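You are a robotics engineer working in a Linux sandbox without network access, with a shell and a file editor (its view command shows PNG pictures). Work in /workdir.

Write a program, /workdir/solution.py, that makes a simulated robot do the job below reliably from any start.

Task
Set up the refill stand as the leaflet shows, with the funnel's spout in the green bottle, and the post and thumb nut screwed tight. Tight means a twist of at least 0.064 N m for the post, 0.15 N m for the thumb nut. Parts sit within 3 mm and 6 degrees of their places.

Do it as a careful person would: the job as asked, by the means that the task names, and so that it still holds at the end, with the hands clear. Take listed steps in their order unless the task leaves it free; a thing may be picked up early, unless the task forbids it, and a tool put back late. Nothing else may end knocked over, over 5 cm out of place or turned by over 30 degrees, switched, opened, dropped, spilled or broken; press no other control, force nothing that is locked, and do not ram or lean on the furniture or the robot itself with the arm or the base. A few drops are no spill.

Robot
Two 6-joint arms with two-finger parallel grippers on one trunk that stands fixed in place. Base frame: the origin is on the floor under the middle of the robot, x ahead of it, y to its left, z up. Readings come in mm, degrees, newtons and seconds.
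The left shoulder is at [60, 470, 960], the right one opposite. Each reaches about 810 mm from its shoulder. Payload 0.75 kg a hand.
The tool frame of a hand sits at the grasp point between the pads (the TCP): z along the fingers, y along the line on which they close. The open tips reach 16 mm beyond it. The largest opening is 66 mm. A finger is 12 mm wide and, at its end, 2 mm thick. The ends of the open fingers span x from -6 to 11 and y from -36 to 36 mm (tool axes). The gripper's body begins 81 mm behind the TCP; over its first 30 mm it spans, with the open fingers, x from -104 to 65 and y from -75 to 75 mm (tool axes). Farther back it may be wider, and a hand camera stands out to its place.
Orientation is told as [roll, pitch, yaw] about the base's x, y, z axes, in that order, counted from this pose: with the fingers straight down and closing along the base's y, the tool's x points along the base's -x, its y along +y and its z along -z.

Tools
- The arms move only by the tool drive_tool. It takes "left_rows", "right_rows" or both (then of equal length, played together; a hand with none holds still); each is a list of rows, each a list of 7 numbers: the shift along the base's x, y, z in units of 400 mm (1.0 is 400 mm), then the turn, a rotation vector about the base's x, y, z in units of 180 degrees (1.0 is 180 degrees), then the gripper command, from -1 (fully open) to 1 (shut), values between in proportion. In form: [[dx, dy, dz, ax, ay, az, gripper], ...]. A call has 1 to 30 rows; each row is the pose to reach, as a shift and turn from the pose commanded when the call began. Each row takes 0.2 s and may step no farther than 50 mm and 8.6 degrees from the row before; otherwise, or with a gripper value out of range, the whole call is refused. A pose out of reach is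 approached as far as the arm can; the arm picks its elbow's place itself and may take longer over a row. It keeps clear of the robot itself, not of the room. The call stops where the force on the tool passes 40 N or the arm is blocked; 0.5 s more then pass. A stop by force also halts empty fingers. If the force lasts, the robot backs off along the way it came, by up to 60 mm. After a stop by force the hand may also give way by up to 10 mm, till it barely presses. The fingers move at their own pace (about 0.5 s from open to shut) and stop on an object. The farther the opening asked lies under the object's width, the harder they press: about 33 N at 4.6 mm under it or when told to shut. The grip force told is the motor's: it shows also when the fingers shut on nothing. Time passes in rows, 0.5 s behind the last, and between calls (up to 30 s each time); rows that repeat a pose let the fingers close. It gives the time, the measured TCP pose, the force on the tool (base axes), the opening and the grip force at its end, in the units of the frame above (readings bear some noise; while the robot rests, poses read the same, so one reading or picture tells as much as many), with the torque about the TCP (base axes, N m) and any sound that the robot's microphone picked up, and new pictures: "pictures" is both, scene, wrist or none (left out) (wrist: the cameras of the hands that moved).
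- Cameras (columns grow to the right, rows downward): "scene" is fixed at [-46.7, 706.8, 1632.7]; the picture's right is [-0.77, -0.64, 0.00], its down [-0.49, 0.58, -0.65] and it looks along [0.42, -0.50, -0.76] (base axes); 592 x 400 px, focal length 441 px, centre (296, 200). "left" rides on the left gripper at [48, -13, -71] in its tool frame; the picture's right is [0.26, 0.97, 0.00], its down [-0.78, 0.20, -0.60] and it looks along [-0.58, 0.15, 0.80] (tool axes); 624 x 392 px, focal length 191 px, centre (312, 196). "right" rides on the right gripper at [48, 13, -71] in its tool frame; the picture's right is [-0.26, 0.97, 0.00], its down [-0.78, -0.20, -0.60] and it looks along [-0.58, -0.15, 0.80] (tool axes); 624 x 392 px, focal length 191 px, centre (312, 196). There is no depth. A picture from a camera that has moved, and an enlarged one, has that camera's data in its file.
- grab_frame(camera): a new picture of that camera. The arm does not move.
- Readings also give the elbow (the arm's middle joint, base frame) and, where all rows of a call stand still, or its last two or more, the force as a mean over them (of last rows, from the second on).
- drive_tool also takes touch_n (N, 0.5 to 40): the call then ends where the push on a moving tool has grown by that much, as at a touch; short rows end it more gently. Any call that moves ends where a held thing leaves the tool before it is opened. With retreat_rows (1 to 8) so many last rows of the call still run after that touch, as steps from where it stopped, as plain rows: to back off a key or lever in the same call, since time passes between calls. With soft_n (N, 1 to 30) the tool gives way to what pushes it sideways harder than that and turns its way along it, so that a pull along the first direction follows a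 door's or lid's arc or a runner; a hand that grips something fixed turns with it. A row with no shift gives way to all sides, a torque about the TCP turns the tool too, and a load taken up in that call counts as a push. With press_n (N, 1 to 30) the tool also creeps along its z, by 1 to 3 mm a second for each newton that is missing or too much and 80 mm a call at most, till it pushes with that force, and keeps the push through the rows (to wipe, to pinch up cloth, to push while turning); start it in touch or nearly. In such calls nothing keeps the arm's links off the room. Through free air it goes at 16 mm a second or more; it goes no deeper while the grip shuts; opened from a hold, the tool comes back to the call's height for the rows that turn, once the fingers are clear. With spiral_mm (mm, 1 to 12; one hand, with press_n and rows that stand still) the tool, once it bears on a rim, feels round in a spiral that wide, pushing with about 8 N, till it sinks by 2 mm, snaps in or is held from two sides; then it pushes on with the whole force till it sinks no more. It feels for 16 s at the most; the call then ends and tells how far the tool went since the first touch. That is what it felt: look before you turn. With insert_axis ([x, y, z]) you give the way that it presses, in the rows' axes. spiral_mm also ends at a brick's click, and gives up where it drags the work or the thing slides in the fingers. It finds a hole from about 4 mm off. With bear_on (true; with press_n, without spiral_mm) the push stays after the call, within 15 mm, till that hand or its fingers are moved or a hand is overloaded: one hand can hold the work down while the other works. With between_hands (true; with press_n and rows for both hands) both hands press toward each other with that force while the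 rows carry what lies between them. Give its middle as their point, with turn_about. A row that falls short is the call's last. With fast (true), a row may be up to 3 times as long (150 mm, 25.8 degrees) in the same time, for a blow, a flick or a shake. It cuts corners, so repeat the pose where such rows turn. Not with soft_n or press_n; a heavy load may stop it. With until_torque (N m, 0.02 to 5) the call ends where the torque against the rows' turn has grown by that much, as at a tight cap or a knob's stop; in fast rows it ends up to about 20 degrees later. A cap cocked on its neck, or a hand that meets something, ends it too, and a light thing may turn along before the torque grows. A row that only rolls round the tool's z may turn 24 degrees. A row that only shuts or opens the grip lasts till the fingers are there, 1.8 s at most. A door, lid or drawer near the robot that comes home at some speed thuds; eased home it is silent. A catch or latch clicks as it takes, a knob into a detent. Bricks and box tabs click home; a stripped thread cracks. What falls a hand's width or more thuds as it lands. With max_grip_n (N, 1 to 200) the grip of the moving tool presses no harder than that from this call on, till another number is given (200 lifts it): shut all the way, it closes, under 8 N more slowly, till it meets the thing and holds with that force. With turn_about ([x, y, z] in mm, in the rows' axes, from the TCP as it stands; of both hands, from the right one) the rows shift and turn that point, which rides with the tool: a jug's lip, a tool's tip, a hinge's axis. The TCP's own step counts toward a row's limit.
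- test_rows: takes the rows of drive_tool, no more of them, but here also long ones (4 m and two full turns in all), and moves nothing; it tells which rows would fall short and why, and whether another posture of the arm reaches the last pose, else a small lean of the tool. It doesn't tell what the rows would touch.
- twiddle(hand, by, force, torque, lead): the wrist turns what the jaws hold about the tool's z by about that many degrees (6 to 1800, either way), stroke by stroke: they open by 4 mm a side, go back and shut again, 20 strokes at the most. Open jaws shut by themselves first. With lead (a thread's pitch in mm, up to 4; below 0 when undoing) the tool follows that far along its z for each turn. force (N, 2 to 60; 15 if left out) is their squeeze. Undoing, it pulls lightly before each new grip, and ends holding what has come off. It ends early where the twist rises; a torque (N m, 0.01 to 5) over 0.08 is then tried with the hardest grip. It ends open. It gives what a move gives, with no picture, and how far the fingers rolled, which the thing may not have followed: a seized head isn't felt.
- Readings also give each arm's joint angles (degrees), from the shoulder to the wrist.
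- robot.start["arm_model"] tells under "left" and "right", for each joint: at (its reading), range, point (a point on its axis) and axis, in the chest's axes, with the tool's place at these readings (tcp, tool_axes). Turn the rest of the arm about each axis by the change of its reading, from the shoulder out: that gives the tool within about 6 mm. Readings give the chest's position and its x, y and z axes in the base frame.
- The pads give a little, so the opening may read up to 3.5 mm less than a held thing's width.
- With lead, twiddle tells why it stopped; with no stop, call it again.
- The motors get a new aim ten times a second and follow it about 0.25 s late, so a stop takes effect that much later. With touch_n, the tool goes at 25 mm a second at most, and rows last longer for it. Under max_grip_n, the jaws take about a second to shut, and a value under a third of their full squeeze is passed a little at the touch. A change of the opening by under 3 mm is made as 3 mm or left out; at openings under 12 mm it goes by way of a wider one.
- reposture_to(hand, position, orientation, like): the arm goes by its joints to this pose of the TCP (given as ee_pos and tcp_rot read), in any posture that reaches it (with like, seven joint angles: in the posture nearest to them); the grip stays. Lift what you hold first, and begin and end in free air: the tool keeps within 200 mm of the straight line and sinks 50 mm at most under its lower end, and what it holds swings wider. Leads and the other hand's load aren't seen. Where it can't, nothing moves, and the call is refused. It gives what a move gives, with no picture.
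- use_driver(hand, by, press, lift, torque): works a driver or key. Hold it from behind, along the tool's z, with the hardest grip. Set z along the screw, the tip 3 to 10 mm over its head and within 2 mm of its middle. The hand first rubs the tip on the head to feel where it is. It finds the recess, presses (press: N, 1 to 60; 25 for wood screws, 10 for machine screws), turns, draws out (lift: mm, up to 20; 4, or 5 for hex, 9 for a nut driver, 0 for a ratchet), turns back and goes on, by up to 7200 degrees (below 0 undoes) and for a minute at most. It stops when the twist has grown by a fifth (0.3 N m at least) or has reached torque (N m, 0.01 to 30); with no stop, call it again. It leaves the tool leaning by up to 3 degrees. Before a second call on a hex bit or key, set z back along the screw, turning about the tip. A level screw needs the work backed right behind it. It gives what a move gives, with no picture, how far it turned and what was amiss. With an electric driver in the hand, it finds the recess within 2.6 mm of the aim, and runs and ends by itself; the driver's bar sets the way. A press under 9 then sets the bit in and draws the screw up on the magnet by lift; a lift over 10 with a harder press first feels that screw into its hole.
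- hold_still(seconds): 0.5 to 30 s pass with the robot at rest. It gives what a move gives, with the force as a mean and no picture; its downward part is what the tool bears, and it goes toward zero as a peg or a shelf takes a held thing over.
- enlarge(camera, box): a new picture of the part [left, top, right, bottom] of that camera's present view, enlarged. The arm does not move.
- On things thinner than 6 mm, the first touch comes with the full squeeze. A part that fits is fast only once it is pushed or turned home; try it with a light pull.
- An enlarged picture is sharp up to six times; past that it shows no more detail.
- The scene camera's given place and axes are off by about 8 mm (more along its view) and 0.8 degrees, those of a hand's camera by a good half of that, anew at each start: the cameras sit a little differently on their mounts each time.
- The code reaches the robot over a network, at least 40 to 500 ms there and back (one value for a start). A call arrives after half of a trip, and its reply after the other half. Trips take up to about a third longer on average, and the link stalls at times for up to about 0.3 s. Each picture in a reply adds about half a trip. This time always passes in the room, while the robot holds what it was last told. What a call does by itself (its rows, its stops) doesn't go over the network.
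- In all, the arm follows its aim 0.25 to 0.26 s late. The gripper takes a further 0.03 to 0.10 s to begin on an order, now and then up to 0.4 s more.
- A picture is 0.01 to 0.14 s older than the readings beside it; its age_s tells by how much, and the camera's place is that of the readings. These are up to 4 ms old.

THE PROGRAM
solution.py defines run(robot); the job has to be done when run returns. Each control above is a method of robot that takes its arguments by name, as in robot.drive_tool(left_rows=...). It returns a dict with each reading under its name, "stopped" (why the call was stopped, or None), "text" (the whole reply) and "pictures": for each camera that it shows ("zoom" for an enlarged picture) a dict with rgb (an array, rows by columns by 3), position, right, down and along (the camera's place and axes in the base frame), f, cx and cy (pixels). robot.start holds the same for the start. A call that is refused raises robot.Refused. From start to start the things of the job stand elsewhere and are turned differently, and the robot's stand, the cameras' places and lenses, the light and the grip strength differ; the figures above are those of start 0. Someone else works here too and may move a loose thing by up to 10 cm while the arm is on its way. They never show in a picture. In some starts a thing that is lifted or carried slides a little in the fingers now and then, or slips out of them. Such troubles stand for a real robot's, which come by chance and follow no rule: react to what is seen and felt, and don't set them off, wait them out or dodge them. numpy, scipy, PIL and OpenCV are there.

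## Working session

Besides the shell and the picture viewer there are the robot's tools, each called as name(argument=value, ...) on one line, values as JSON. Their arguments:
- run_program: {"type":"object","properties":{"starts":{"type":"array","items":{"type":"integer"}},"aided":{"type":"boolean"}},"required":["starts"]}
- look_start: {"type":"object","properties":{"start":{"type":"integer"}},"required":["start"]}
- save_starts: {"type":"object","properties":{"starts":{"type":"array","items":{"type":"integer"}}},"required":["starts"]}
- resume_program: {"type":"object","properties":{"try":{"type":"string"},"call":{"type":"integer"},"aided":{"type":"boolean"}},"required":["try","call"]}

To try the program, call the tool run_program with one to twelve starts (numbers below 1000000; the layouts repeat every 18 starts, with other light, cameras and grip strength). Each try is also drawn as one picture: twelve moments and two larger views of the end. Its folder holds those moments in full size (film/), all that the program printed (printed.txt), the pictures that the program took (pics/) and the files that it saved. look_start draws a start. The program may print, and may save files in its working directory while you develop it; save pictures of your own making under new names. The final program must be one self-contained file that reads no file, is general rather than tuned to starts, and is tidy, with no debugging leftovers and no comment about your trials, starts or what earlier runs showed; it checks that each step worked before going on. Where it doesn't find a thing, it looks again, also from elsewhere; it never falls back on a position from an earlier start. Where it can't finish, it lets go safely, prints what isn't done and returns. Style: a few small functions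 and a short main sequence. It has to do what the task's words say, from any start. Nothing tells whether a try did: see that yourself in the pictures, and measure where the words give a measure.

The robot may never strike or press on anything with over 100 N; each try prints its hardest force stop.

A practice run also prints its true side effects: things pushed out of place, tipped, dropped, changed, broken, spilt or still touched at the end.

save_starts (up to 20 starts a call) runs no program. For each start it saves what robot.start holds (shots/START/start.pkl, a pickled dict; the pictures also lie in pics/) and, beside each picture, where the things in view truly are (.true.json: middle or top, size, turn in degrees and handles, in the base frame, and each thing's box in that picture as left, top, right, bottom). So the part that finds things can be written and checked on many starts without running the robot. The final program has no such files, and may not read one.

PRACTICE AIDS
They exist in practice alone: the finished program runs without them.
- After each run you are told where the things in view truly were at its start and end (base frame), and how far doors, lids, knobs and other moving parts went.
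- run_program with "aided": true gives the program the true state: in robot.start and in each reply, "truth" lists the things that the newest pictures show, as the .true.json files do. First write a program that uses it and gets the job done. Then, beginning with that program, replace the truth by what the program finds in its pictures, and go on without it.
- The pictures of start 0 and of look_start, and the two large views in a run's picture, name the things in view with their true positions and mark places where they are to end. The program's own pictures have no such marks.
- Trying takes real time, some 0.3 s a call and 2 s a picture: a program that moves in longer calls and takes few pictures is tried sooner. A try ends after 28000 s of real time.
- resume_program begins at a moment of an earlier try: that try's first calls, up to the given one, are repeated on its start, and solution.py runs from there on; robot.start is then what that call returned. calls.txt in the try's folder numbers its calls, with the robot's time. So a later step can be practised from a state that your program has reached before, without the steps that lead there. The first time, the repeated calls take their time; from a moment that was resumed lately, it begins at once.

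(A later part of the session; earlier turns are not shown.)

```bash
cd /workdir && cat src/e_arm.py src/g_push.py
```

```text
# ---------------------------------------------------------------- moving an arm

FRICTION = np.array([.15, .6, .42, .22, .2, .05])
GENTLE, HARD = 20, 200


def read_pose(reply, side):
    return pose(reply[side + '_ee_pos'], Rot.from_euler('xyz', reply[side + '_tcp_rot'], degrees=True).as_matrix() @ DOWN)


def steps(A, B, mm, deg):
    """The poses of a straight move from A to B."""
    d = between(A, B)
    n = int(max(norm(d[:3]) / mm, norm(d[3:]) / deg)) + 1
    return [nudge(A, d * (i + 1) / n) for i in range(n)]


class Arm:
    """An arm that is told true poses. Each joint's aim leads it by its droop and by its friction band."""

    def __init__(self, robot, belief, side):
        self.robot, self.belief, self.side = robot, belief, side
        self.grip, self.held, self.width, self.source, self.calibrated = -1., None, 0, None, False
        self.droop, self.slack = np.zeros(6), np.zeros(6)
        self.resume(robot.start)
        shot = robot.start['pictures'][side]
        U, _, V = np.linalg.svd(np.column_stack([shot['right'], shot['down'], shot['along']]))
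        belief.mount[side] = inv(read_pose(robot.start, side)) @ pose(shot['position'], U @ V)

    @property
    def tool(self):
        return self.belief[self.side]

    def take(self, reply):
        self.q = self.belief.motors[self.side] = inverse(self.side, read_pose(reply, self.side))
        self.gap, self.reply = reply[self.side + '_finger_gap'], reply

    def resume(self, reply):
        """Carries on after a call that leaves the commanded pose unknown, by commanding anew where the arm is."""
        self.take(reply)
        self.sent, self.slack = forward(self.side, self.q + self.droop), np.zeros(6)
        angles = Rot.from_matrix(self.sent[:3, :3] @ DOWN).as_euler('xyz', degrees=True)
        try:
            self.take(self.robot.reposture_to(hand=self.side, position=self.sent[:3, 3].tolist(),
                                              orientation=angles.tolist(), like=reply[self.side + '_joint angles']))
        except self.robot.Refused as refusal:
            note('REFUSED', refusal)
            self.sent, self.droop = forward(self.side, self.q), np.zeros(6)

    def must(self, done):
        if not done:
            raise Trouble('the %s arm was stopped' % self.side)

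    def pause(self):
        self.take(self.robot.hold_still(seconds=0.5))

    def send(self, poses, **options):
        """Commands these poses; false if the arm was stopped on the way."""
        while poses:
            rows = [[*between(self.sent, T) / np.repeat([400, 180], 3), self.grip] for T in poses[:30]]
            try:
                reply = self.robot.drive_tool(**{self.side + '_rows': rows}, **options)
            except self.robot.Refused as refusal:
                raise Trouble('a move was refused: %s' % refusal)
            self.take(reply)
            self.sent, poses = poses[:30][-1], poses[30:]
            if reply['stopped']:
                self.resume(reply)
                return False
        return True

    def play(self, path, free=True, share=1., give=0):
        """Runs through these motor angles, leading them by what a load makes them give. Free air teaches the droop."""
        start, last, slack, poses = self.q, self.q, self.slack, [self.sent]
        for q in path:
            slack, last = np.clip(slack + (q - last) / 0.05, -1, 1), q
            lead = give + self.droop + FRICTION * (self.slack + share * (slack - self.slack))
            poses += steps(poses[-1], forward(self.side, q + lead), 49, 8.4)
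        done = self.send(poses[1:] + poses[-1:])
        if done and free:
            lead = inverse(self.side, self.sent) - self.q
            self.slack = np.where(np.abs(self.q - start) > 0.3, slack, np.clip((lead - self.droop) / FRICTION, -1, 1))
            self.droop = lead - FRICTION * self.slack
        elif done:
            self.slack = slack
        return done

    def ease(self):
        """Stops pressing."""
        self.play([self.q], free=False)

    def line(self, T, mm=20, **options):
        return self.play([self.belief.motors_for(self.side, P) for P in steps(self.tool, T, mm, 6)], **options)

    def settle(self, point, target, within=0.6, tries=8):
        """Brings a point of the tool's frame onto a target by the three large joints, which move most finely."""
        weight = np.array([1, 1, 0.4])
        for _ in range(tries):
            miss = (target - apply(self.tool, point)) * weight
            if norm(miss) < within:
                break
            J = carry(jacobian(self.side, self.q)[0], self.tool[:3, :3] @ point)[:3, :3] * weight[:, None]
            change = 0.8 * np.linalg.solve(J.T @ J + 0.5 * np.eye(3), J.T @ miss)
            self.must(self.play([self.q + np.r_[change, 0, 0, 0]], share=0.6))
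        return norm((target - apply(self.tool, point)) * weight)

    def reach(self, T, within):
        """Goes straight to T and insists on getting there."""
        droop = self.droop
        self.must(self.line(T, mm=10))
        if norm(T[:3, 3] - self.tool[:3, 3]) > 12 or self.settle(np.zeros(3), T[:3, 3], within, 4) > 3.5:
            self.droop = droop
            note('short by', between(self.tool, T))
            raise Trouble('something is in the way of the %s hand' % self.side)

    def shove(self, start, direction, length):
        """Pushes along a line from the pose start, step by step; gives how far the tool got."""
        gone, force, against = 0, 0, np.zeros(3)
        while gone < length - 3 and force < 24:
            (bend, soft), goal = bending(self.side, self.q, direction), min(gone + 10, length + 2)
            moved = self.line(shift(start, goal * direction + against), mm=5, free=False, give=force * bend)
            way = self.tool[:3, 3] - start[:3, 3]
            note('shove', way @ direction, force, soft, way - way @ direction * direction, self.reply[self.side + '_force'])
            if not moved or way @ direction > goal + 12:
                break
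            gone = way @ direction
            force += (goal - gone) * max(1 / soft, 0.25 * (force < 7))
            against -= (way - gone * direction) * [0.5, 0.5, 1.1]
        self.line(shift(self.tool, 2 * UP - 6 * direction), mm=6, free=False)
        return gone

    def fingers(self, gap, **options):
        grip, self.grip = self.grip, float(np.clip(1 - gap / 33, -1, 1))
        if grip != self.grip or options:
            self.send([self.sent], **options)

    def squeeze(self, force):
        """Shuts the fingers; gives the width of what they hold."""
        self.fingers(0, max_grip_n=force)
        self.pause()
        return self.gap

    def holds(self):
        return -4.5 < self.gap - self.width < 2.5

    def let_go(self, gap=None):
        """Opens the fingers and draws them back."""
        self.fingers(gap or opening(self.width))
        self.held = None
        self.line(backed(self.tool, 50), mm=12)

    def roll(self, to, move=np.zeros(3), **options):
        """Turns the last joint to this angle, while the tool shifts by move; false if it was stopped."""
        by = to - inverse(self.side, self.sent)[5]
        shares = np.linspace(0, 1, int(abs(by) / 23) + 2)[1:]
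        return self.send([shift(self.sent @ pose(R=rz(by * s)), s * move) for s in shares], **options)

    def tighten(self, twist, enough):
        """Turns on in small steps; true if the twist is reached, or if the fingers keep slipping at enough."""
        felt = []
        while len(felt) < 9 and max(felt, default=0) < twist:
            self.roll(inverse(self.side, self.sent)[5] + 7)
            self.pause()
            felt.append(self.reply[self.side + '_moment'][2])
        note('twist', np.array(felt))
        return max(felt) >= twist or np.median(felt[2:]) >= enough

    def travel(self, T, extra=()):
        if all(board in self.belief for board in BOARDS):
            return self.must(self.play(plan_way(self, T, extra)))
        if self.tool[2, 3] < 1000:
            self.must(self.line(shift(self.tool, (1040 - self.tool[2, 3]) * UP), mm=40))
        self.must(self.play(joint_steps(self.q, self.belief.motors_for(self.side, T))))

    def shots(self, *spots):
        """A wide picture and one enlarged on each spot, a (place, radius)."""
        self.pause()
        wide = Picture(self.robot.grab_frame(camera=self.side)['pictures'][self.side], self.side, self.q)
        pics, camera = [wide], self.belief.camera(wide)[0]
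        for place, radius in spots:
            local = apply(inv(camera), place)
            half = np.clip(wide.f * radius / max(local[2], 1), 33, 130) * wide.size / wide.size[1]
            centre = np.clip(wide.pixels(local), half, wide.size - half)
            corners = [int(v) for v in np.r_[centre - half, centre + half]]
            pics.append(Picture(self.robot.enlarge(camera=self.side, box=corners)['pictures']['zoom'], self.side, self.q))
        return pics

    def pictures(self, *spots):
        return [pic.mask_fingers(self.belief.mount[self.side], self.gap) for pic in self.shots(*spots)]

    def look(self, *spots):
        """Updates the belief from new pictures; gives how well each thing in view looks as it should."""
        self.pics = self.pictures(*spots)
        self.belief.age(self.side)
        return observe(self.belief, self.pics, [n for n in self.belief.anchor if n != 'leaflet'])

    def calibrate(self):
        """Finds, once, how the camera sits on the hand."""
        if not self.calibrated:
            pics = self.shots((self.tool[:3, 3], 45))
            self.belief.mount[self.side], found = find_mount(pics, self.gap, self.belief.mount[self.side])
            self.calibrated = found > 0.7


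# ---------------------------------------------------------------- planning where the foot is pushed

# Places on the foot's sides, each with its inward direction; the lengths of a push; how hard the foot is to turn.
FLANKS = np.array([[(x, 50 * s, 0), (0, -s, 0)] for x in (-66, -30, 0, 30, 66) for s in (-1, 1)]
                 + [[(85 * s, y, 0), (-s, 0, 0)] for y in (-30, 0, 30) for s in (-1, 1)], float)
LENGTHS = np.array([12, 24, 36, 50, 65])
GYRATION = 80.
STANDOFF = 9
SHUT_FINGERS = [(-2, 8.5), (-2, 2), [16]], [(-5.5, 10.5), (-6.4, 6.4), [6]]


def pushed(place, direction, length):
    """The foot's pose, in its own frame, after a finger has pushed a place on its side this far."""
    R = np.eye(3)
    for _ in range(4):
        R = rz(np.degrees(length / 4 * np.cross(R @ place, direction)[2] / (GYRATION ** 2 + place @ place))) @ R
    return pose(place + direction * length - R @ place, R)


PUSHED = np.array([[pushed(*side, length) for length in LENGTHS] for side in FLANKS])


def foot_gaps(feet, points):
    """How far the foot, in each of these poses, is from each of the points as seen from above."""
    local = (points[:, :2] - feet[..., None, :2, 3]) @ feet[..., :2, :2]
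    out = np.abs(local) - SHAPES['foot'][0][1][1, :2]
    return norm(np.maximum(out, 0), axis=-1) + np.minimum(out.max(-1), 0)


def awkwardness(feet, margin=0):
    """How far the foot is from where the right hand can screw and the left hand can serve the recess and the ring."""
    stud, recess = (feet[..., :2, 3] + x * feet[..., :2, 0] for x in (STUD, RECESS))
    yaw = np.degrees(np.arctan2(feet[..., 1, 0], feet[..., 0, 0]))
    excess = [1.5 * (np.abs(wrap(yaw - 112)) - 75), norm(stud - SHOULDER['right'][:2], axis=-1) - 530,
              norm(recess - SHOULDER['left'][:2], axis=-1) - 685, 245 - recess[..., 0]]
    return np.maximum(np.array(excess) + margin, 0).sum(0)


def shadow(belief, names):
    """Points that cover these things as seen from above."""
    points = np.vstack([apply(belief[n], SKIN[n]) for n in names if n in belief] + [np.full((1, 3), 1e4)])
    return np.unique((points * [1, 1, 0] / 6).round(), axis=0) * 6


def loose_parts(belief):
    return [name for name in GRIPS if name in belief and belief.anchor[name][0] is None]


def push_series(belief, barred=()):
    """A short series of pushes, each a (side, length), that gets the foot as near to a handy place as may be."""
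    foot, loose, boards = belief['foot'], shadow(belief, [*loose_parts(belief), 'leaflet']), shadow(belief, BOARDS)
    front = min(boards[:, 0].min() - 30, shadow(belief, ['foot'])[:, 0].min() - 12)
    walls = np.vstack([loose, boards, grid((front, front), (-400, 300), 12)])
    crowd, room = cKDTree(loose[:, :2]), min(10, foot_gaps(foot, walls).min() - 1)
    beam, best = [(foot, [])], (2 * awkwardness(foot) + 60 * (awkwardness(foot) > 0), [])
    for depth in range(1, 11):
        options, cells = [], {}
        for T, series in beam if best[0] > 10 * depth else []:
            feet, finger = T @ PUSHED, apply(T, FLANKS[:, 0] - 14 * FLANKS[:, 1])[:, :2]
            gaps = foot_gaps(feet, walls[foot_gaps(T, walls) < 90]).min(-1, initial=99)
            reach = np.min([norm(finger - s[:2], axis=1) for s in SHOULDER.values()], axis=0)
            usable = (crowd.query(finger)[0] > 16) & (reach < 660) & (finger[:, 0] > 205)
            usable[list(barred) if depth == 1 else []] = False
            cost = 2 * awkwardness(feet, 10) + 60 * (awkwardness(feet) > 0) + 0.6 * np.maximum(0, 22 - gaps) + 10 * depth
            allowed = np.nonzero((np.minimum.accumulate(gaps, axis=1) > room) & usable[:, None])
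            options += [(cost[k, n], feet[k, n], series + [(k, LENGTHS[n])]) for k, n in zip(*allowed)]
        for cost, T, series in sorted(options, key=lambda o: o[0]):
            if len(cells) < 30:
                cells.setdefault((*(T[:2, 3] // 18), bearing(T[:, 0]) // 7), (T, series))
                best = min(best, (cost, series))
        beam = list(cells.values())
    return best[1]


def plan_push(belief, place, direction, length):
    """The easiest pose of a hand, in the foot's frame, from which it pushes this place with shut fingers; or None."""
    foot, best = belief['foot'], Plan(np.inf)
    now, later = Scene(belief, 'foot'), Scene(belief, 'foot', *(set(GRIPS) - set(loose_parts(belief))))
    for tilt, azimuth in itertools.product((0, 12, -12, 25, -25, 38), AZIMUTHS):
        R = aim(azimuth, tilt)
        end, shank = (np.array(list(itertools.product(*span))) @ R.T for span in SHUT_FINGERS)
        wedge = max(0, (shank @ direction).max() - (end @ direction).max())
        tip = place - direction * (STANDOFF + (end @ direction).max() + wedge) - R[:, 2] * 16 * (1 - np.abs(direction))
        start = pose([tip[0], tip[1], 7 - end[:, 2].min()], R)
        cost = abs(tilt) / 8 + 1.2 * wedge + 3 * max(0, R[:, 0] @ direction)
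        for scene, way in (now, 0), (later, (STANDOFF + length) / 2), (later, STANDOFF + length):
            if np.min(cost) < best.cost:
                cost = cost + stance(belief, SIDES, scene, foot @ shift(start, way * direction), 50, 0) / 3
        if np.min(cost) < best.cost:
            best = Plan(cost.min(), SIDES[cost.argmin()], start, 0)
    return best if best.side else None
```

```bash
cd /workdir && cat src/g_plan.py; cat devlog.py; cat tools/build.py
```

```text
# ---------------------------------------------------------------- planning grasps and ways

# For each part: the heights at which it may be held, each with its width there.
GRIPS = {'post': [(131, 12), (103, 12), (50, 12)], 'sleeve': [(106, 22), (85, 22), (40, 22)], 'cup': [(18, 58), (6, 58)],
         'bottle': [(68, 38), (52, 38), (22, 38)], 'ring arm': [(21, 28), (25, 28), (9, 28)], 'thumb nut': [(10.5, 28), (4, 28)],
         'funnel': [(78, 58), (41, 29.6)], 'strainer': [(19, 58), (4, 52)], 'lid': [(22.5, 18), (2, 46.6)]}
LEANS = 0, 10, -10, 20, -20, 30, -30, 45, -45, 60, -60, 75, -75, 90, -90
AZIMUTHS = range(0, 360, 15)
HULLS = [ConvexHull(h).equations for h in FINGER + PALM]
BEYOND = np.vstack([grid((-180, 180), (150, 300), 12) + z * UP for z in (20, 50, 80)])
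PLATFORM = grid((100, 180), (-700, 700), 20) + 836 * UP
SWEEP = surface([lathe((25, 150), (42, 184), (62, 196), (66, 230), (82, 244), (117, 259), (117, 312), (55, 315),
                       (55, 400))], 12)


def hand_hulls(gap):
    return [(hull + [0, gap / 2, 0]) * [1, side, 1] for hull in FINGER for side in (-1, 1)] + PALM


def hand_skin(T, gap):
    """Points all over a hand."""
    return apply(T, np.vstack([np.linspace(a, b, int(norm(b - a) / 14) + 2)
                               for hull in hand_hulls(gap) for a, b in itertools.combinations(hull, 2)]))


def hand_room(T, gap, points):
    """How clear a hand is of these points; its body is given a wider berth than its fingers."""
    p, room = apply(inv(T), points), 99
    p = p[(p[:, 2] < 45) & (np.abs(p[:, 1]) < 105) & (p[:, 0] < 95) & (p[:, 0] > -180)]
    p[:, 1] = np.abs(p[:, 1])
    for k, planes in enumerate(HULLS):
        offset, berth = (gap / 2, 0) if k < len(FINGER) else (0, 4)
        outside = planes[:, :3] @ p.T + (planes[:, 3] - planes[:, 1] * offset)[:, None]
        room = min(room, outside.max(0).min(initial=99) - berth)
    return room


class Scene:
    """What a hand has to keep clear of, as points; the things named are left out."""

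    def __init__(self, belief, *without, extra=()):
        self.world = {n: T for n, T in belief.world().items() if n not in without}
        skins = [apply(T, SKIN[n]) for n, T in self.world.items()]
        points = np.vstack([apply(self.world['post board'], BEYOND), PLATFORM, *skins, *extra])
        self.points = points[points[:, 2] > TABLE + BOARD + 2]
        self.tree = cKDTree(self.points)
        self.boards = [(inv(self.world[b]), SHAPES[b][0][1][1, :2]) for b in BOARDS]

    def above_floor(self, points):
        over = sum((np.abs(apply(T, points)[:, :2]) < half + 4).all(1) for T, half in self.boards)
        return (points[:, 2] - TABLE - BOARD * over).min()

    def hand(self, T, gap):
        hulls = [apply(T, hull) for hull in hand_hulls(gap)]
        clear = min(self.above_floor(np.vstack(hulls[:4])) + 2, self.above_floor(np.vstack(hulls[4:])) - 6)
        return clear if clear < 0 else min(clear, hand_room(T, gap, self.points))

    def thing(self, name, T):
        points = apply(T, SKIN[name][::2])
        return min(self.tree.query(points, distance_upper_bound=40)[0].min() - 2, self.above_floor(points))


def opening(width):
    return min(66, width + 22)


def hold(height, width, azimuth, tilt):
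    """The tool's pose in the frame of a part that it holds at this height; a thin part is held by the very tips."""
    R = aim(azimuth, tilt)
    return pose(height * UP - R @ [2.5, 0, max(8, 19 - width / 2)], R)


def backed(T, distance):
    return shift(T, -distance * T[:3, 2])


def strain(belief, side, poses):
    """How awkward these poses are for an arm; infinite if one is out of its reach."""
    room = min(leeway(belief.motors_for(side, T)) for T in poses)
    return np.inf if room < 0 else max(0, 14 - room) ** 2 / 30


def stance(belief, sides, scene, tool, lift, gap):
    """For each arm, what it costs to come to this pose with the fingers open and to rise from it by lift."""
    if tool[2, 2] > 0.2:
        return np.full(len(sides), np.inf)
    poses = [tool, backed(tool, 50), shift(tool, lift * UP), backed(tool, 20)]
    reach, clear = np.array([strain(belief, side, poses[:3]) for side in sides]), 99
    for T in poses if reach.min() < np.inf else []:
        clear = min(clear, scene.hand(T, gap))
        if clear < 1.5:
            return reach + np.inf
    return reach + 30 / clear


def rise(belief, name, T):
    """How far a part is lifted from a pose to get it clear."""
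    scene = Scene(belief, name)
    return 15 + next((h for h in range(15, 200, 10) if scene.thing(name, shift(T, h * UP)) > 6), 15)


Plan = collections.namedtuple('Plan', 'cost side grasp width giver meeting', defaults=[None] * 5)


def grasp_costs(belief, name, T, grips, leans, lift=None):
    """For each lean and grip: its own cost, its width, its grasps all round, and what each costs each arm at T."""
    scene, lift = Scene(belief, name, extra=[apply(T, SKIN[name])]), lift or rise(belief, name, T)
    for tilt, (k, (height, width)) in itertools.product(leans, enumerate(grips)):
        grasps = [hold(height, width, azimuth, tilt) for azimuth in AZIMUTHS]
        costs = np.array([stance(belief, SIDES, scene, T @ G, lift, opening(width)) for G in grasps])
        yield abs(tilt) / 12 + 2 * k + 2 * (tilt < 0), width, grasps, costs


def seat_costs(belief, name, seat):
    """The same in a seat, into which a round part goes at any turn."""
    for own, width, grasps, costs in grasp_costs(belief, name, seat.pose(belief), GRIPS[name][:-1], LEANS, seat.drop + 15):
        yield own, width, grasps, costs if name == 'ring arm' else np.tile(costs.min(0), (len(costs), 1))


def plan_move(belief, name, start, seat):
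    """The easiest way for one hand to take a part from start and lower it into a seat; or None."""
    best, picks = Plan(np.inf), grasp_costs(belief, name, start, GRIPS[name][:-1], LEANS)
    for (own, width, grasps, place), pick in zip(seat_costs(belief, name, seat), picks):
        cost = own + pick[3] + place
        a, s = np.unravel_index(cost.argmin(), cost.shape)
        best = min(best, Plan(cost.min(), SIDES[s], grasps[a], width), key=lambda plan: plan.cost)
        if own > best.cost:
            break
    return best if best.side else None


def plan_meeting(belief, name, giver, taker):
    """What it costs the hands to meet in the air on a part with these grasps, and the giver's pose there."""
    scene, best, across = Scene(belief, name), (np.inf, None), -np.sign(SHOULDER[giver.side][1])
    for place, azimuth, tilt, roll in itertools.product([(310, 0, 1020), (350, 0, 1130)], (60, 90, 120), (30, 60, 90),
                                                        range(0, 360, 30)):
        give = pose(place, aim(across * azimuth, tilt) @ rz(roll))
        take = give @ inv(giver.grasp) @ taker.grasp
        if (give[1, 2] - take[1, 2]) * across > 1:
            cost = sum(strain(belief, p.side, [T, backed(T, 55)]) for p, T in ((giver, give), (taker, take)))
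            if cost < best[0] and min(scene.hand(T, 66) for T in (give, take)) > 15:
                best = cost, give
    return best


def plan_relay(belief, name, start, seat):
    """A way for one hand to take a part from start and pass it to the other, which lowers it into a seat; or None."""
    def plans(options, k):
        return [Plan(own * k + costs[a, s], SIDES[s], grasps[a], width)
                for own, width, grasps, costs in options for a, s in zip(*np.nonzero(costs < np.inf))]

    givers = plans(grasp_costs(belief, name, start, GRIPS[name], range(-165, 181, 15)), 0)
    takers, pairs = plans(seat_costs(belief, name, seat), 1), []
    for giver in sorted(givers, key=lambda p: p.cost - 8 * p.grasp[2, 2])[:40:2]:
        skin = np.vstack([hand_skin(giver.grasp, gap) for gap in (giver.width, opening(giver.width))])
        for taker in takers:
            facing = giver.grasp[:3, 2] @ taker.grasp[:3, 2]
            if taker.side != giver.side and facing < 0.1:
                pairs.append((giver.cost + taker.cost + 8 * facing, giver, taker, skin))
    found = []
    for cost, giver, taker, skin in sorted(pairs, key=lambda pair: pair[0]):
        if len(found) < 12 and all(hand_room(backed(taker.grasp, back), gap, skin) > 7
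                                   for back, gap in ((0, taker.width), (0, opening(taker.width)), (25, 66))):
            extra, meeting = plan_meeting(belief, name, giver, taker)
            found.append(taker._replace(cost=cost + extra, giver=giver, meeting=meeting))
    return min((plan for plan in found if plan.cost < np.inf), key=lambda plan: plan.cost, default=None)


def plan_place(arm, seat):
    """The easiest pose of the tool, in the seat's frame, that has the held part in the seat; or None."""
    belief, name = arm.belief, arm.held
    goal, grasp = seat.pose(belief), inv(belief[name]) @ arm.tool
    scene = Scene(belief, name, extra=[apply(goal, SKIN[name])])
    options = [pose(R=rz(a)) @ grasp for a in ([0] if name == 'ring arm' else range(0, 360, 5))]
    costs = [stance(belief, [arm.side], scene, goal @ G, seat.drop + 15, opening(arm.gap))[0] for G in options]
    note('place', min(costs))
    return options[int(np.argmin(costs))] if min(costs) < np.inf else None


def plan_steady(belief, side):
    """The easiest pose, in the ring arm's frame, for holding the ring while the other hand turns the thumb nut."""
    scene = Scene(belief, extra=[apply(belief['post'], SWEEP)])
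    options = [shift(hold(5, 46, a, tilt), [RECESS - STUD, 0, 0]) for a in AZIMUTHS for tilt in (-45, -55, -65, 75, 90)]
    costs = [stance(belief, [side], scene, belief['ring arm'] @ G, 0, 66)[0] + 3 * abs(G[0, 1]) for G in options]
    note('steady', min(costs))
    if min(costs) == np.inf:
        raise Trouble('the ring cannot be held')
    return options[int(np.argmin(costs))]


def plan_twist(belief, side, name):
    """The pose, in a threaded part's frame, in which the last joint is on its axis and in the middle of its range."""
    options = [pose((GRIPS[name][0][0] + 8.5) * UP, aim(a)) for a in AZIMUTHS]
    return min(options, key=lambda G: abs(belief.motors_for(side, belief[name] @ G)[5]))


def plan_views(belief, side, place):
    """Poses from which a hand's camera sees a place from up to three sides."""
    scene, poses = Scene(belief), []
    for azimuth in bearing(place - SHOULDER[side]) + np.array([-40, 0, 40]):
        for distance, tilt in itertools.product((260, 330, 400), (-15, -35, 5)):
            R = aim(azimuth, tilt)
            T = pose(place - R @ (distance * ry(-47)[:, 2] + belief.mount[side][:3, 3]), R)
            if strain(belief, side, [T]) < 3 and scene.hand(T, 66) > 25 and T[2, 3] > TABLE + 150:
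                poses.append(T)
                break
    return poses


def joint_steps(a, b):
    n = int(np.abs((b - a) / [4, 4, 4, 7, 7, 8]).max()) + 1
    return [a + (b - a) * (i + 1) / n for i in range(n)]


def plan_way(arm, T, extra=()):
    """Motor angles that take the hand, and what it holds, well clear of everything to T."""
    belief, side = arm.belief, arm.side
    other = hand_skin(belief[OTHER[side]], 50)
    scene, goal = Scene(belief, arm.held, extra=[other, *extra]), belief.motors_for(side, T)
    errors, carried = belief.x[belief.slot[side]], arm.held and inv(arm.tool) @ belief[arm.held]

    def clear(q):
        tool = true_tool(side, q, errors)[0]
        return min(scene.hand(tool, arm.gap), scene.thing(arm.held, tool @ carried) if arm.held else 99)

    def raised(T, height, inward):
        toward = (SHOULDER[side] - T[:3, 3]) * [1, 1, 0]
        return belief.motors_for(side, shift(T, height * UP + inward * toward / norm(toward)))

    wanted, best = min(22, clear(arm.q) - 1, clear(goal) - 1), (-np.inf, None)
    halfway = true_tool(side, (arm.q + goal) / 2, errors)[0]
    top = max(arm.tool[2, 3], T[2, 3])
    routes = [[]]
    for height, inward in itertools.product((0, 35, 70, 110, 160, 220), (0, 50, 120)):
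        ends = [raised(P, top + height - P[2, 3], inward) for P in (arm.tool, halfway, T)]
        routes += [ends[:1], ends[1:2], ends[2:], ends[::2], ends]
    for via in routes:
        if all(leeway(q) > -3 for q in via):
            stops = [arm.q, *via, goal]
            path, least = [q for a, b in zip(stops, stops[1:]) for q in joint_steps(a, b)], np.inf
            for q in path:
                least = min(least, clear(q))
                if least <= best[0]:
                    break
            best = max(best, (least, path), key=lambda b: b[0])
            if least >= wanted:
                break
    if best[0] < min(wanted, 4):
        raise Trouble('no clear way for the %s hand' % side)
    return best[1]


import pickle, time as _time
np.set_printoptions(precision=2, suppress=True, linewidth=200)
_SH={'stand foot':'foot','spacer sleeve':'sleeve','ring arm':'ring arm','bottle cup':'cup','refill bottle':'bottle','funnel lid':'lid','thumb nut':'thumb nut','post board':'post board','funnel board':'funnel board','funnel':'funnel','post':'post','strainer':'strainer'}
_LOG=open('log.txt','w');_T0=_time.time();_NOW=[0.,0];_TRUTH={};_LOOKS=[]
def _fmt(w):
    if isinstance(w,dict): return '{'+' '.join('%s:%.2f'%(k.replace(' board','B').replace(' ',''),v) for k,v in w.items())+'}'
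    if isinstance(w,(float,np.floating)): return '%.2f'%w
    return str(w)
def note(*words):
    print('[%d %.0fs %.0fr]'%(_NOW[1],_NOW[0],_time.time()-_T0),*map(_fmt,words),file=_LOG,flush=True)
class Spy:
    def __init__(self,robot): self.r=robot;self.start=robot.start;self.Refused=robot.Refused
    def __getattr__(self,n):
        f=getattr(self.r,n)
        def g(**k):
            r=f(**k);_NOW[1]+=1;_NOW[0]=r.get('time',_NOW[0])
            for t in r.get('truth') or []:
                if t['name'] in _SH and 'size' in t: _TRUTH[_SH[t['name']]]=dict(t,at=_NOW[1])
            if r.get('stopped') and 'torque grew' not in r['stopped']: note('STOPPED',n,r['stopped'])
            for line in r['text'].split('\n'):
                if 'sound' in line or 'heard' in line: note('SOUND',line)
            pass
            return r
        return g
def _draw(pic,cam,world):
    im=pic.rgb.copy()
    for n in world:
        e,_=visible_edges(pic,cam,n,world)
        for uv,o in zip(pic.pixels(apply(inv(cam)@world[n],e[:,:3])),e[:,9]):
            cv2.circle(im,tuple((uv*16).round().astype(int).tolist()),9,(255,0,255) if o else (0,255,255),-1,cv2.LINE_AA,4)
    return im
_look=Arm.look
def _spylook(self,*spots,**k):
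    before=self.belief.state()
    sc=_look(self,*spots,**k);n=_NOW[1]
    note('look',self.side,sc)
    cam=self.belief.camera(self.pics[0])[0]
    pickle.dump(dict(pics=[dict(rgb=cv2.imencode('.png',p.rgb,[16,1])[1],f=p.f,cx=p.centre[0]+.5,cy=p.centre[1]+.5) for p in self.pics],side=self.side,q=self.q,gap=self.gap,before=before,after=self.belief.state(),motors=dict(self.belief.motors),mount=self.belief.mount,truth=dict(_TRUTH)),open('look%04d.pkl'%n,'wb'))
    return sc
Arm.look=_spylook
def compare(B,*names):
    for n in names or list(B.anchor):
        if n in _TRUTH and n in B:
            t=_TRUTH[n];T=B[n];mid=(SKIN[n].max(0)+SKIN[n].min(0))/2
            note('   ',n,'err',apply(T,mid)-t['centre'],'tilt %.1f/%s'%(angle(T[:3,2],UP),t['tilt']),'yaw %.1f/%s'%(bearing(T[:,0]),t['yaw']),t['centre'],'@',t['at'])
def status(a,*w):
    r=a.reply;note(*w,'tool',a.tool[:3,3],'gap',a.gap,'F',r[a.side+'_force'],'M',r[a.side+'_moment'],'grip',r[a.side+'_grasp_force'])
_views=Job.views
def _spyviews(self,side,which):
    pics=_views(self,side,which)
    pickle.dump(dict(pics=[dict(rgb=cv2.imencode('.png',p.rgb,[16,1])[1],f=p.f,cx=p.centre[0]+.5,cy=p.centre[1]+.5,q=p.motors) for p in pics],side=side,gap=self.arms[side].gap,state=self.belief.state(),motors=dict(self.belief.motors),mount=self.belief.mount,truth=dict(_TRUTH)),open('views%04d.pkl'%_NOW[1],'wb'))
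    return pics
Job.views=_spyviews
def checkpoint(J,label):
    J.arms['left'].robot.hold_still(seconds=.5)
    st=dict(belief=J.belief.__dict__,arms={s:{k:v for k,v in a.__dict__.items() if k not in('robot','belief','pics','reply')} for s,a in J.arms.items()},job={k:v for k,v in J.__dict__.items() if k not in('belief','arms')},call=_NOW[1])
    pickle.dump(st,open('state%04d.pkl'%_NOW[1],'wb'));note('CHECKPOINT',label,_NOW[1])
def revive(robot,blob):
    import base64,zlib
    st=pickle.loads(zlib.decompress(base64.b64decode(blob)));J=Job.__new__(Job);J.__dict__.update(st['job']);_NOW[1]=st['call']
    J.belief=Belief();J.belief.__dict__.update(st['belief']);J.arms={}
    for s,d in st['arms'].items():
        a=J.arms[s]=Arm.__new__(Arm);a.__dict__.update(d);a.robot=robot;a.belief=J.belief;a.reply=robot.start
    return J
def _spystep(verb):
    f=getattr(Job,verb)
    def g(self,name):
        f(self,name);self.done.add((verb,name))
        compare(self.belief,*({name:0,'foot':0} if verb not in('survey','inspect') else ()));checkpoint(self,verb+' '+name)
    setattr(Job,verb,g)
for _v in ('survey','position','mount','screw','inspect'): _spystep(_v)
_recover=Job.recover
def _spyrecover(self,lost,failures):
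    self.pending=(lost,failures);checkpoint(self,'trouble');self.pending=None
    try: _recover(self,lost,failures)
    finally: compare(self.belief,*[n for n in self.belief.world() if n==lost or n in _TRUTH and norm(apply(self.belief[n],(SKIN[n].max(0)+SKIN[n].min(0))/2)-_TRUTH[n]['centre'])>12]or['foot'])
Job.recover=_spyrecover
_run=run;_Job=Job
def run(robot):
    global Job
    robot=Spy(robot)
    if 'BLOB' in globals():
        J=revive(robot,BLOB)
        if 'experiment' in globals(): return experiment(J)
        Job=lambda r:J
        if getattr(J,'pending',None):
            with contextlib.suppress(Trouble): J.recover(*J.pending)
    try: _run(robot)
    finally: note('END cpu',_time.process_time())
import sys,glob,base64,zlib
src=''.join(open(f).read() for f in sorted(glob.glob('/workdir/src/*.py'))).rstrip()+'\n'
for f in sys.argv[1:]:
    if f.endswith('.pkl'): src+='\nBLOB=%r\n'%base64.b64encode(zlib.compress(open('/workdir/'+f,'rb').read()))
    else: src+='\n\n'+open('/workdir/'+f).read()
open('/workdir/solution.py','w').write(src)
```

```bash
cd /workdir && sed -n 1,270p src/h_job.py
```

```text
# ---------------------------------------------------------------- the job

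class Seat(collections.namedtuple('Seat', 'mate local drop')):
    """A place on another thing, and how far a part sinks into it from the first touch."""

    def pose(self, belief):
        return belief[self.mate] @ self.local

    def raised(self, height):
        return Seat(self.mate, shift(self.local, height * UP), self.drop - height)


SEATS = {name: Seat(mate, pose([x, 0, z]), drop) for name, mate, x, z, drop in [
    ('post', 'foot', STUD, 16, 14), ('sleeve', 'foot', STUD, 16, 166), ('cup', 'foot', RECESS, 10.5, 6),
    ('bottle', 'cup', 0, 4, 20), ('ring arm', 'foot', STUD, 134, 48), ('thumb nut', 'foot', STUD, 164, 18),
    ('funnel', 'ring arm', RECESS - STUD, -39.7, 50), ('strainer', 'funnel', 0, 73.7, 10),
    ('lid', 'strainer', 0, 13.6, 7)]}
HOLDERS = {'post': Seat('post board', pose([-45, 65, BOARD]), 45), 'funnel': Seat('funnel board', pose([55, 60, 14]), 48)}
# For each threaded part: the length of its thread, the twist in N m that it is given, and the least if the fingers slip.
THREADS = {'post': (4, 0.15, 0.075), 'thumb nut': (7, 0.26, 0.18)}
STEPS = [('survey', 'table'), ('position', 'foot'),
         *((verb, name) for name in SEATS for verb in ('mount', 'screw')[:1 + (name in THREADS)]), ('inspect', 'stand')]
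OWN = {'right': ['post board', 'foot', 'post', 'sleeve', 'ring arm', 'thumb nut'],
       'left': ['funnel board', 'leaflet', 'cup', 'bottle', 'strainer', 'funnel', 'lid']}
VIEWS = {'right': [(260, -300, 0, 0), (330, -310, 0, 12), (290, -130, 20, 8), (250, -400, -15, 5), (420, -200, 10, 28)],
         'left': [(260, 200, 0, 0), (330, 210, 0, 12), (290, 70, -20, 8), (250, 300, 15, 5), (420, 130, -10, 28)]}


def parking(side):
    return pose([240, 0.95 * SHOULDER[side][1], 1070], aim(0))


def overview(side):
    return [pose([x, y, 1040], aim(azimuth, tilt)) for x, y, azimuth, tilt in VIEWS[side]]


def alike(name, A, B):
    """Whether two poses of a thing are about the same."""
    return cKDTree(apply(A, SKIN[name])).query(apply(B, SKIN[name]))[0].max() < 8


def first_seat(name):
    """Where a part is set: a threaded one on the start of its thread."""
    return SEATS[name].raised(THREADS.get(name, [0])[0])


class Job:
    def __init__(self, robot):
        self.belief, self.done = Belief(), set()
        self.arms = {side: Arm(robot, self.belief, side) for side in SIDES}

    def todo(self):
        return [step for step in STEPS if step not in self.done]

    def holder(self):
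        return next((arm for arm in self.arms.values() if arm.held), None)

    def away(self):
        """The arms that are not parked."""
        return [arm for arm in self.arms.values() if norm(arm.tool[:3, 3] - parking(arm.side)[:3, 3]) > 60]

    def use(self, side):
        """Gives an arm, with the other one out of its way."""
        for arm in self.away():
            if arm.side != side:
                arm.travel(parking(arm.side))
        return self.arms.get(side)

    # ---- looking

    def views(self, side, poses):
        arm, pics = self.use(side), []
        arm.fingers(66)
        for T in poses:
            arm.travel(T)
            arm.calibrate()
            pics += arm.pictures()
        return pics

    def survey(self, _):
        belief, pics = self.belief, {}
        belief.anchor.clear()
        for side in SIDES:
            pics[side], board = self.views(side, overview(side)), OWN[side][0]
            if not (find(belief, pics[side][:2], board) or find(belief, pics[side], board)):
                raise Trouble('the %s is not found' % board)
            observe(belief, pics[side][2:], [board])
        if find(belief, pics['right'], 'foot'):
            tie(belief, pics['left'], 'foot')
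        for side in SIDES:
            observe(belief, pics[side], list(belief.anchor))
        unsure = [name for side in SIDES for name in OWN[side]
                  if name not in belief and find(belief, pics[side], name, self.hints(name)) < SURE - 0.03]
        for name in filter(SEATS.__contains__, unsure):
            with contextlib.suppress(Trouble):
                self.review(name)

    def hints(self, name):
        """The seats in which a part may be sitting."""
        due = name in SEATS and (('mount', name) in self.done or self.todo()[0][1] == name)
        return [seat.pose(self.belief) for seat in (HOLDERS.get(name), due and first_seat(name))
                if seat and seat.mate in self.belief]

    def captive(self, name):
        """Whether a part is threaded on the stand or has another one on top of it."""
        if name in OWN['right']:
            return ('screw' if name in THREADS else 'mount', name) in self.done
        return any(seat.mate == name and ('mount', part) in self.done for part, seat in SEATS.items())

    def play(self, name):
        """How far a thing may have strayed, along and about its parent's axes."""
        if self.belief.anchor[name][0] in SIDES:
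            return [5, 1, 5, 2, 9, 2]
        return [.5, .5, 2, 1, 1, 12] if self.captive(name) else [7, 7, 2, 2, 2, 5] if name in SEATS else [7, 7, 0, 0, 0, 5]

    def refind(self, pics, name, surely_gone):
        """Finds a thing anew, and reopens the step that its new place undoes."""
        belief = self.belief
        before, was = belief.state(), [belief[name]] if name in belief else []
        if self.captive(name):
            if name == 'ring arm':
                swung = rank(clues(belief, pics, name), [was[0] @ pose(R=rz(a)) for a in range(0, 360, 4)], 0)[0][1]
                belief.move(name, swung)
            score, state = search(belief, pics, name, self.play(name))
            belief.restore(state if score > SURE else before)
        elif find(belief, pics, name, was + self.hints(name), fallen=True) < SURE and not surely_gone:
            belief.restore(before)
        elif not (was and name in belief and alike(name, was[0], belief[name])):
            self.done.discard(('mount', name))
            if name == 'foot' and ('screw', 'thumb nut') not in self.done:
                self.done.discard(('position', 'foot'))
        elif ('mount', name) in self.done:
            belief.restore(before)

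    def review(self, name):
        """Looks round where a thing was, then from afar, and finds anew whatever is not where it was."""
        belief, busy = self.belief, self.holder()
        place = middle(belief, name if name in belief else OWN['right' if name in OWN['right'] else 'left'][0])
        sides = sorted((s for s in SIDES if not self.arms[s].held), key=lambda s: norm(place - SHOULDER[s]))
        for side, poses in [(sides[0], plan_views(belief, sides[0], place))] + [(s, overview(s)) for s in sides]:
            pics = self.views(side, poses)
            belief.age(side)
            for n in filter(belief.__contains__, (*BOARDS, 'foot')):
                belief.loosen(n, [1.5, 1.5, 0, 0, 0, 1])
            for group in ('foot', *BOARDS), reversed(SEATS):
                scores = observe(belief, pics, [n for n in belief.anchor if n != 'leaflet'])
                note('review', name, scores)
                for n in group:
                    score = likeness(belief, scores, n, n != name)
                    if score < (SURE + 0.06 if n == name else LIKE) and n != (busy and busy.held):
                        self.refind(pics, n, n == name and score < LIKE and n not in BOARDS)
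            if name in belief and 'foot' in belief:
                return
        raise Trouble('the %s is not found' % name, name)

    def inspect(self, _):
        self.review('lid')
        if len(self.todo()) > 1:
            raise Trouble('the %s is out of its seat' % self.todo()[0][1])

    def see(self, arm, name, place=None):
        """Looks, and insists that the thing and the foot are about where they are believed to be."""
        belief = self.belief
        if arm.held:
            belief.loosen(arm.held, [1, .3, 1, .5, 2, .5])
        size = 8 + norm(np.ptp(SKIN[name], axis=0)) / 2.4
        scores = arm.look((middle(belief, name), size) if place is None else (place, 45))
        for n in {name: 0, 'foot': 0} if place is not None else [name]:
            score = likeness(belief, scores, n, n == 'foot')
            if score < SURE:
                again, state = search(belief, arm.pics, n, self.play(n))
                note('again', n, again)
                if again > max(SURE, score + 0.06):
                    belief.restore(state)
                elif score < LIKE and not (n == arm.held and arm.holds()):
                    raise Trouble('the %s is not where it was' % n, n)

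    def offset(self, name, seat):
        """A part's pose in the frame of a seat."""
        return inv(seat.pose(self.belief)) @ self.belief[name]

    def sits(self, name, seat):
        T = self.offset(name, seat)
        note('sits', name, T[:3, 3], angle(T[:3, 2], UP), bearing(T[:, 0]))
        beside, above, lean = (5, 4.5, 10) if name in OWN['right'] else (3, 3, 5)
        swung = name == 'ring arm' and abs(self.ring_miss()) > 35
        return norm(T[:2, 3]) < beside and -25 < T[2, 3] < above and angle(T[:3, 2], UP) < lean and not swung

    # ---- the foot

    def push(self, flank, length):
        """Pushes the foot with the shut fingers; false if no hand can get there."""
        belief, (place, direction) = self.belief, FLANKS[flank]
        plan = plan_push(belief, place, direction, length)
        if not plan:
            return False
        arm, start = self.use(plan.side), plan.grasp
        arm.fingers(0)
        arm.travel(shift(belief['foot'] @ start, 45 * UP))
        for height in (20, 0):
            self.see(arm, 'foot')
            arm.reach(shift(belief['foot'] @ start, height * UP), 2)
        foot = belief['foot']
        gone = arm.shove(foot @ start, foot[:3, :3] @ direction, STANDOFF + length) - STANDOFF
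        arm.line(shift(arm.tool, 55 * UP), mm=15)
        belief.move('foot', foot @ pushed(place, direction, max(gone, 0)))
        note('pushed', flank, length, gone, belief['foot'][:3, 3], bearing(belief['foot'][:, 0]))
        belief.loosen('foot', [6, 6, .1, .1, .1, 5])
        self.see(arm, 'foot')
        note('   seen', belief['foot'][:3, 3], bearing(belief['foot'][:, 0]))
        return gone > 0.4 * length

    def position(self, _):
        """Frees the foot of parts that touch it, and brings it to where both hands can work on it."""
        belief, barred = self.belief, []
        for name in loose_parts(belief):
            if foot_gaps(belief['foot'], shadow(belief, [name])).min() < 8:
                self.set_aside(name)
        for _ in range(30):
            series = push_series(belief, barred)
            if not series:
                break
            barred = [] if self.push(*series[0]) else barred + [series[0][0]]
        note('awkward', awkwardness(belief['foot']))

    # ---- moving parts

    def approach(self, arm, name, grasp, width, extra=()):
        """Brings the open fingers round a thing, looking twice on the way."""
        arm.fingers(opening(width))
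        arm.travel(backed(self.belief[name] @ grasp, 50), extra)
        for back in (22, 0):
            self.see(arm, name)
            arm.reach(backed(self.belief[name] @ grasp, back), 1.2)

    def grasp(self, arm, name, plan):
        self.approach(arm, name, plan.grasp, plan.width)
        T, arm.width = self.belief[name], plan.width
        arm.squeeze(HARD if name in OWN['right'] else GENTLE)
        if not arm.holds():
            raise Trouble('the %s is not gripped' % name, name)
        off = (inv(arm.tool) @ T @ plan.grasp)[1, 3]
        self.belief.put(name, shift(T, -off * arm.tool[:3, 1]), [2, 1, 1.5, 2, 3, 2], arm.side)
        arm.held, arm.source = name, arm.tool

    def lift(self, arm):
        arm.must(arm.line(shift(arm.tool, rise(self.belief, arm.held, self.belief[arm.held]) * UP), mm=9))

    def pick(self, name, plan):
        """Gives the arm of the plan with the part in its hand, lifted clear or taken over from the other hand."""
        note('plan', name, plan[:2], angle(plan.grasp[:3, 2], -UP), plan.width, plan.giver and 'relay')
        if plan.giver:
            giver, arm = self.pick(name, plan.giver), self.arms[plan.side]
            giver.travel(plan.meeting)
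            self.see(giver, name)
            self.grasp(arm, name, plan)
            giver.let_go()
            giver.travel(parking(giver.side), [apply(self.belief[name], SKIN[name])])
        else:
            arm = self.use(plan.side)
            self.grasp(arm, name, plan)
            self.lift(arm)
        self.see(arm, name)
        note('in hand', (inv(arm.tool) @ self.belief[name])[:3, 3], (inv(arm.tool) @ self.belief[name])[:3, 2], arm.gap)
        return arm

    def over(self, arm, seat, height):
        """The tool's pose that has the held part upright at this height over a seat."""
        T = self.offset(arm.held, seat)
        R = np.eye(3) if arm.held == 'ring arm' else swing(T[:3, 2], UP) @ T[:3, :3]
```

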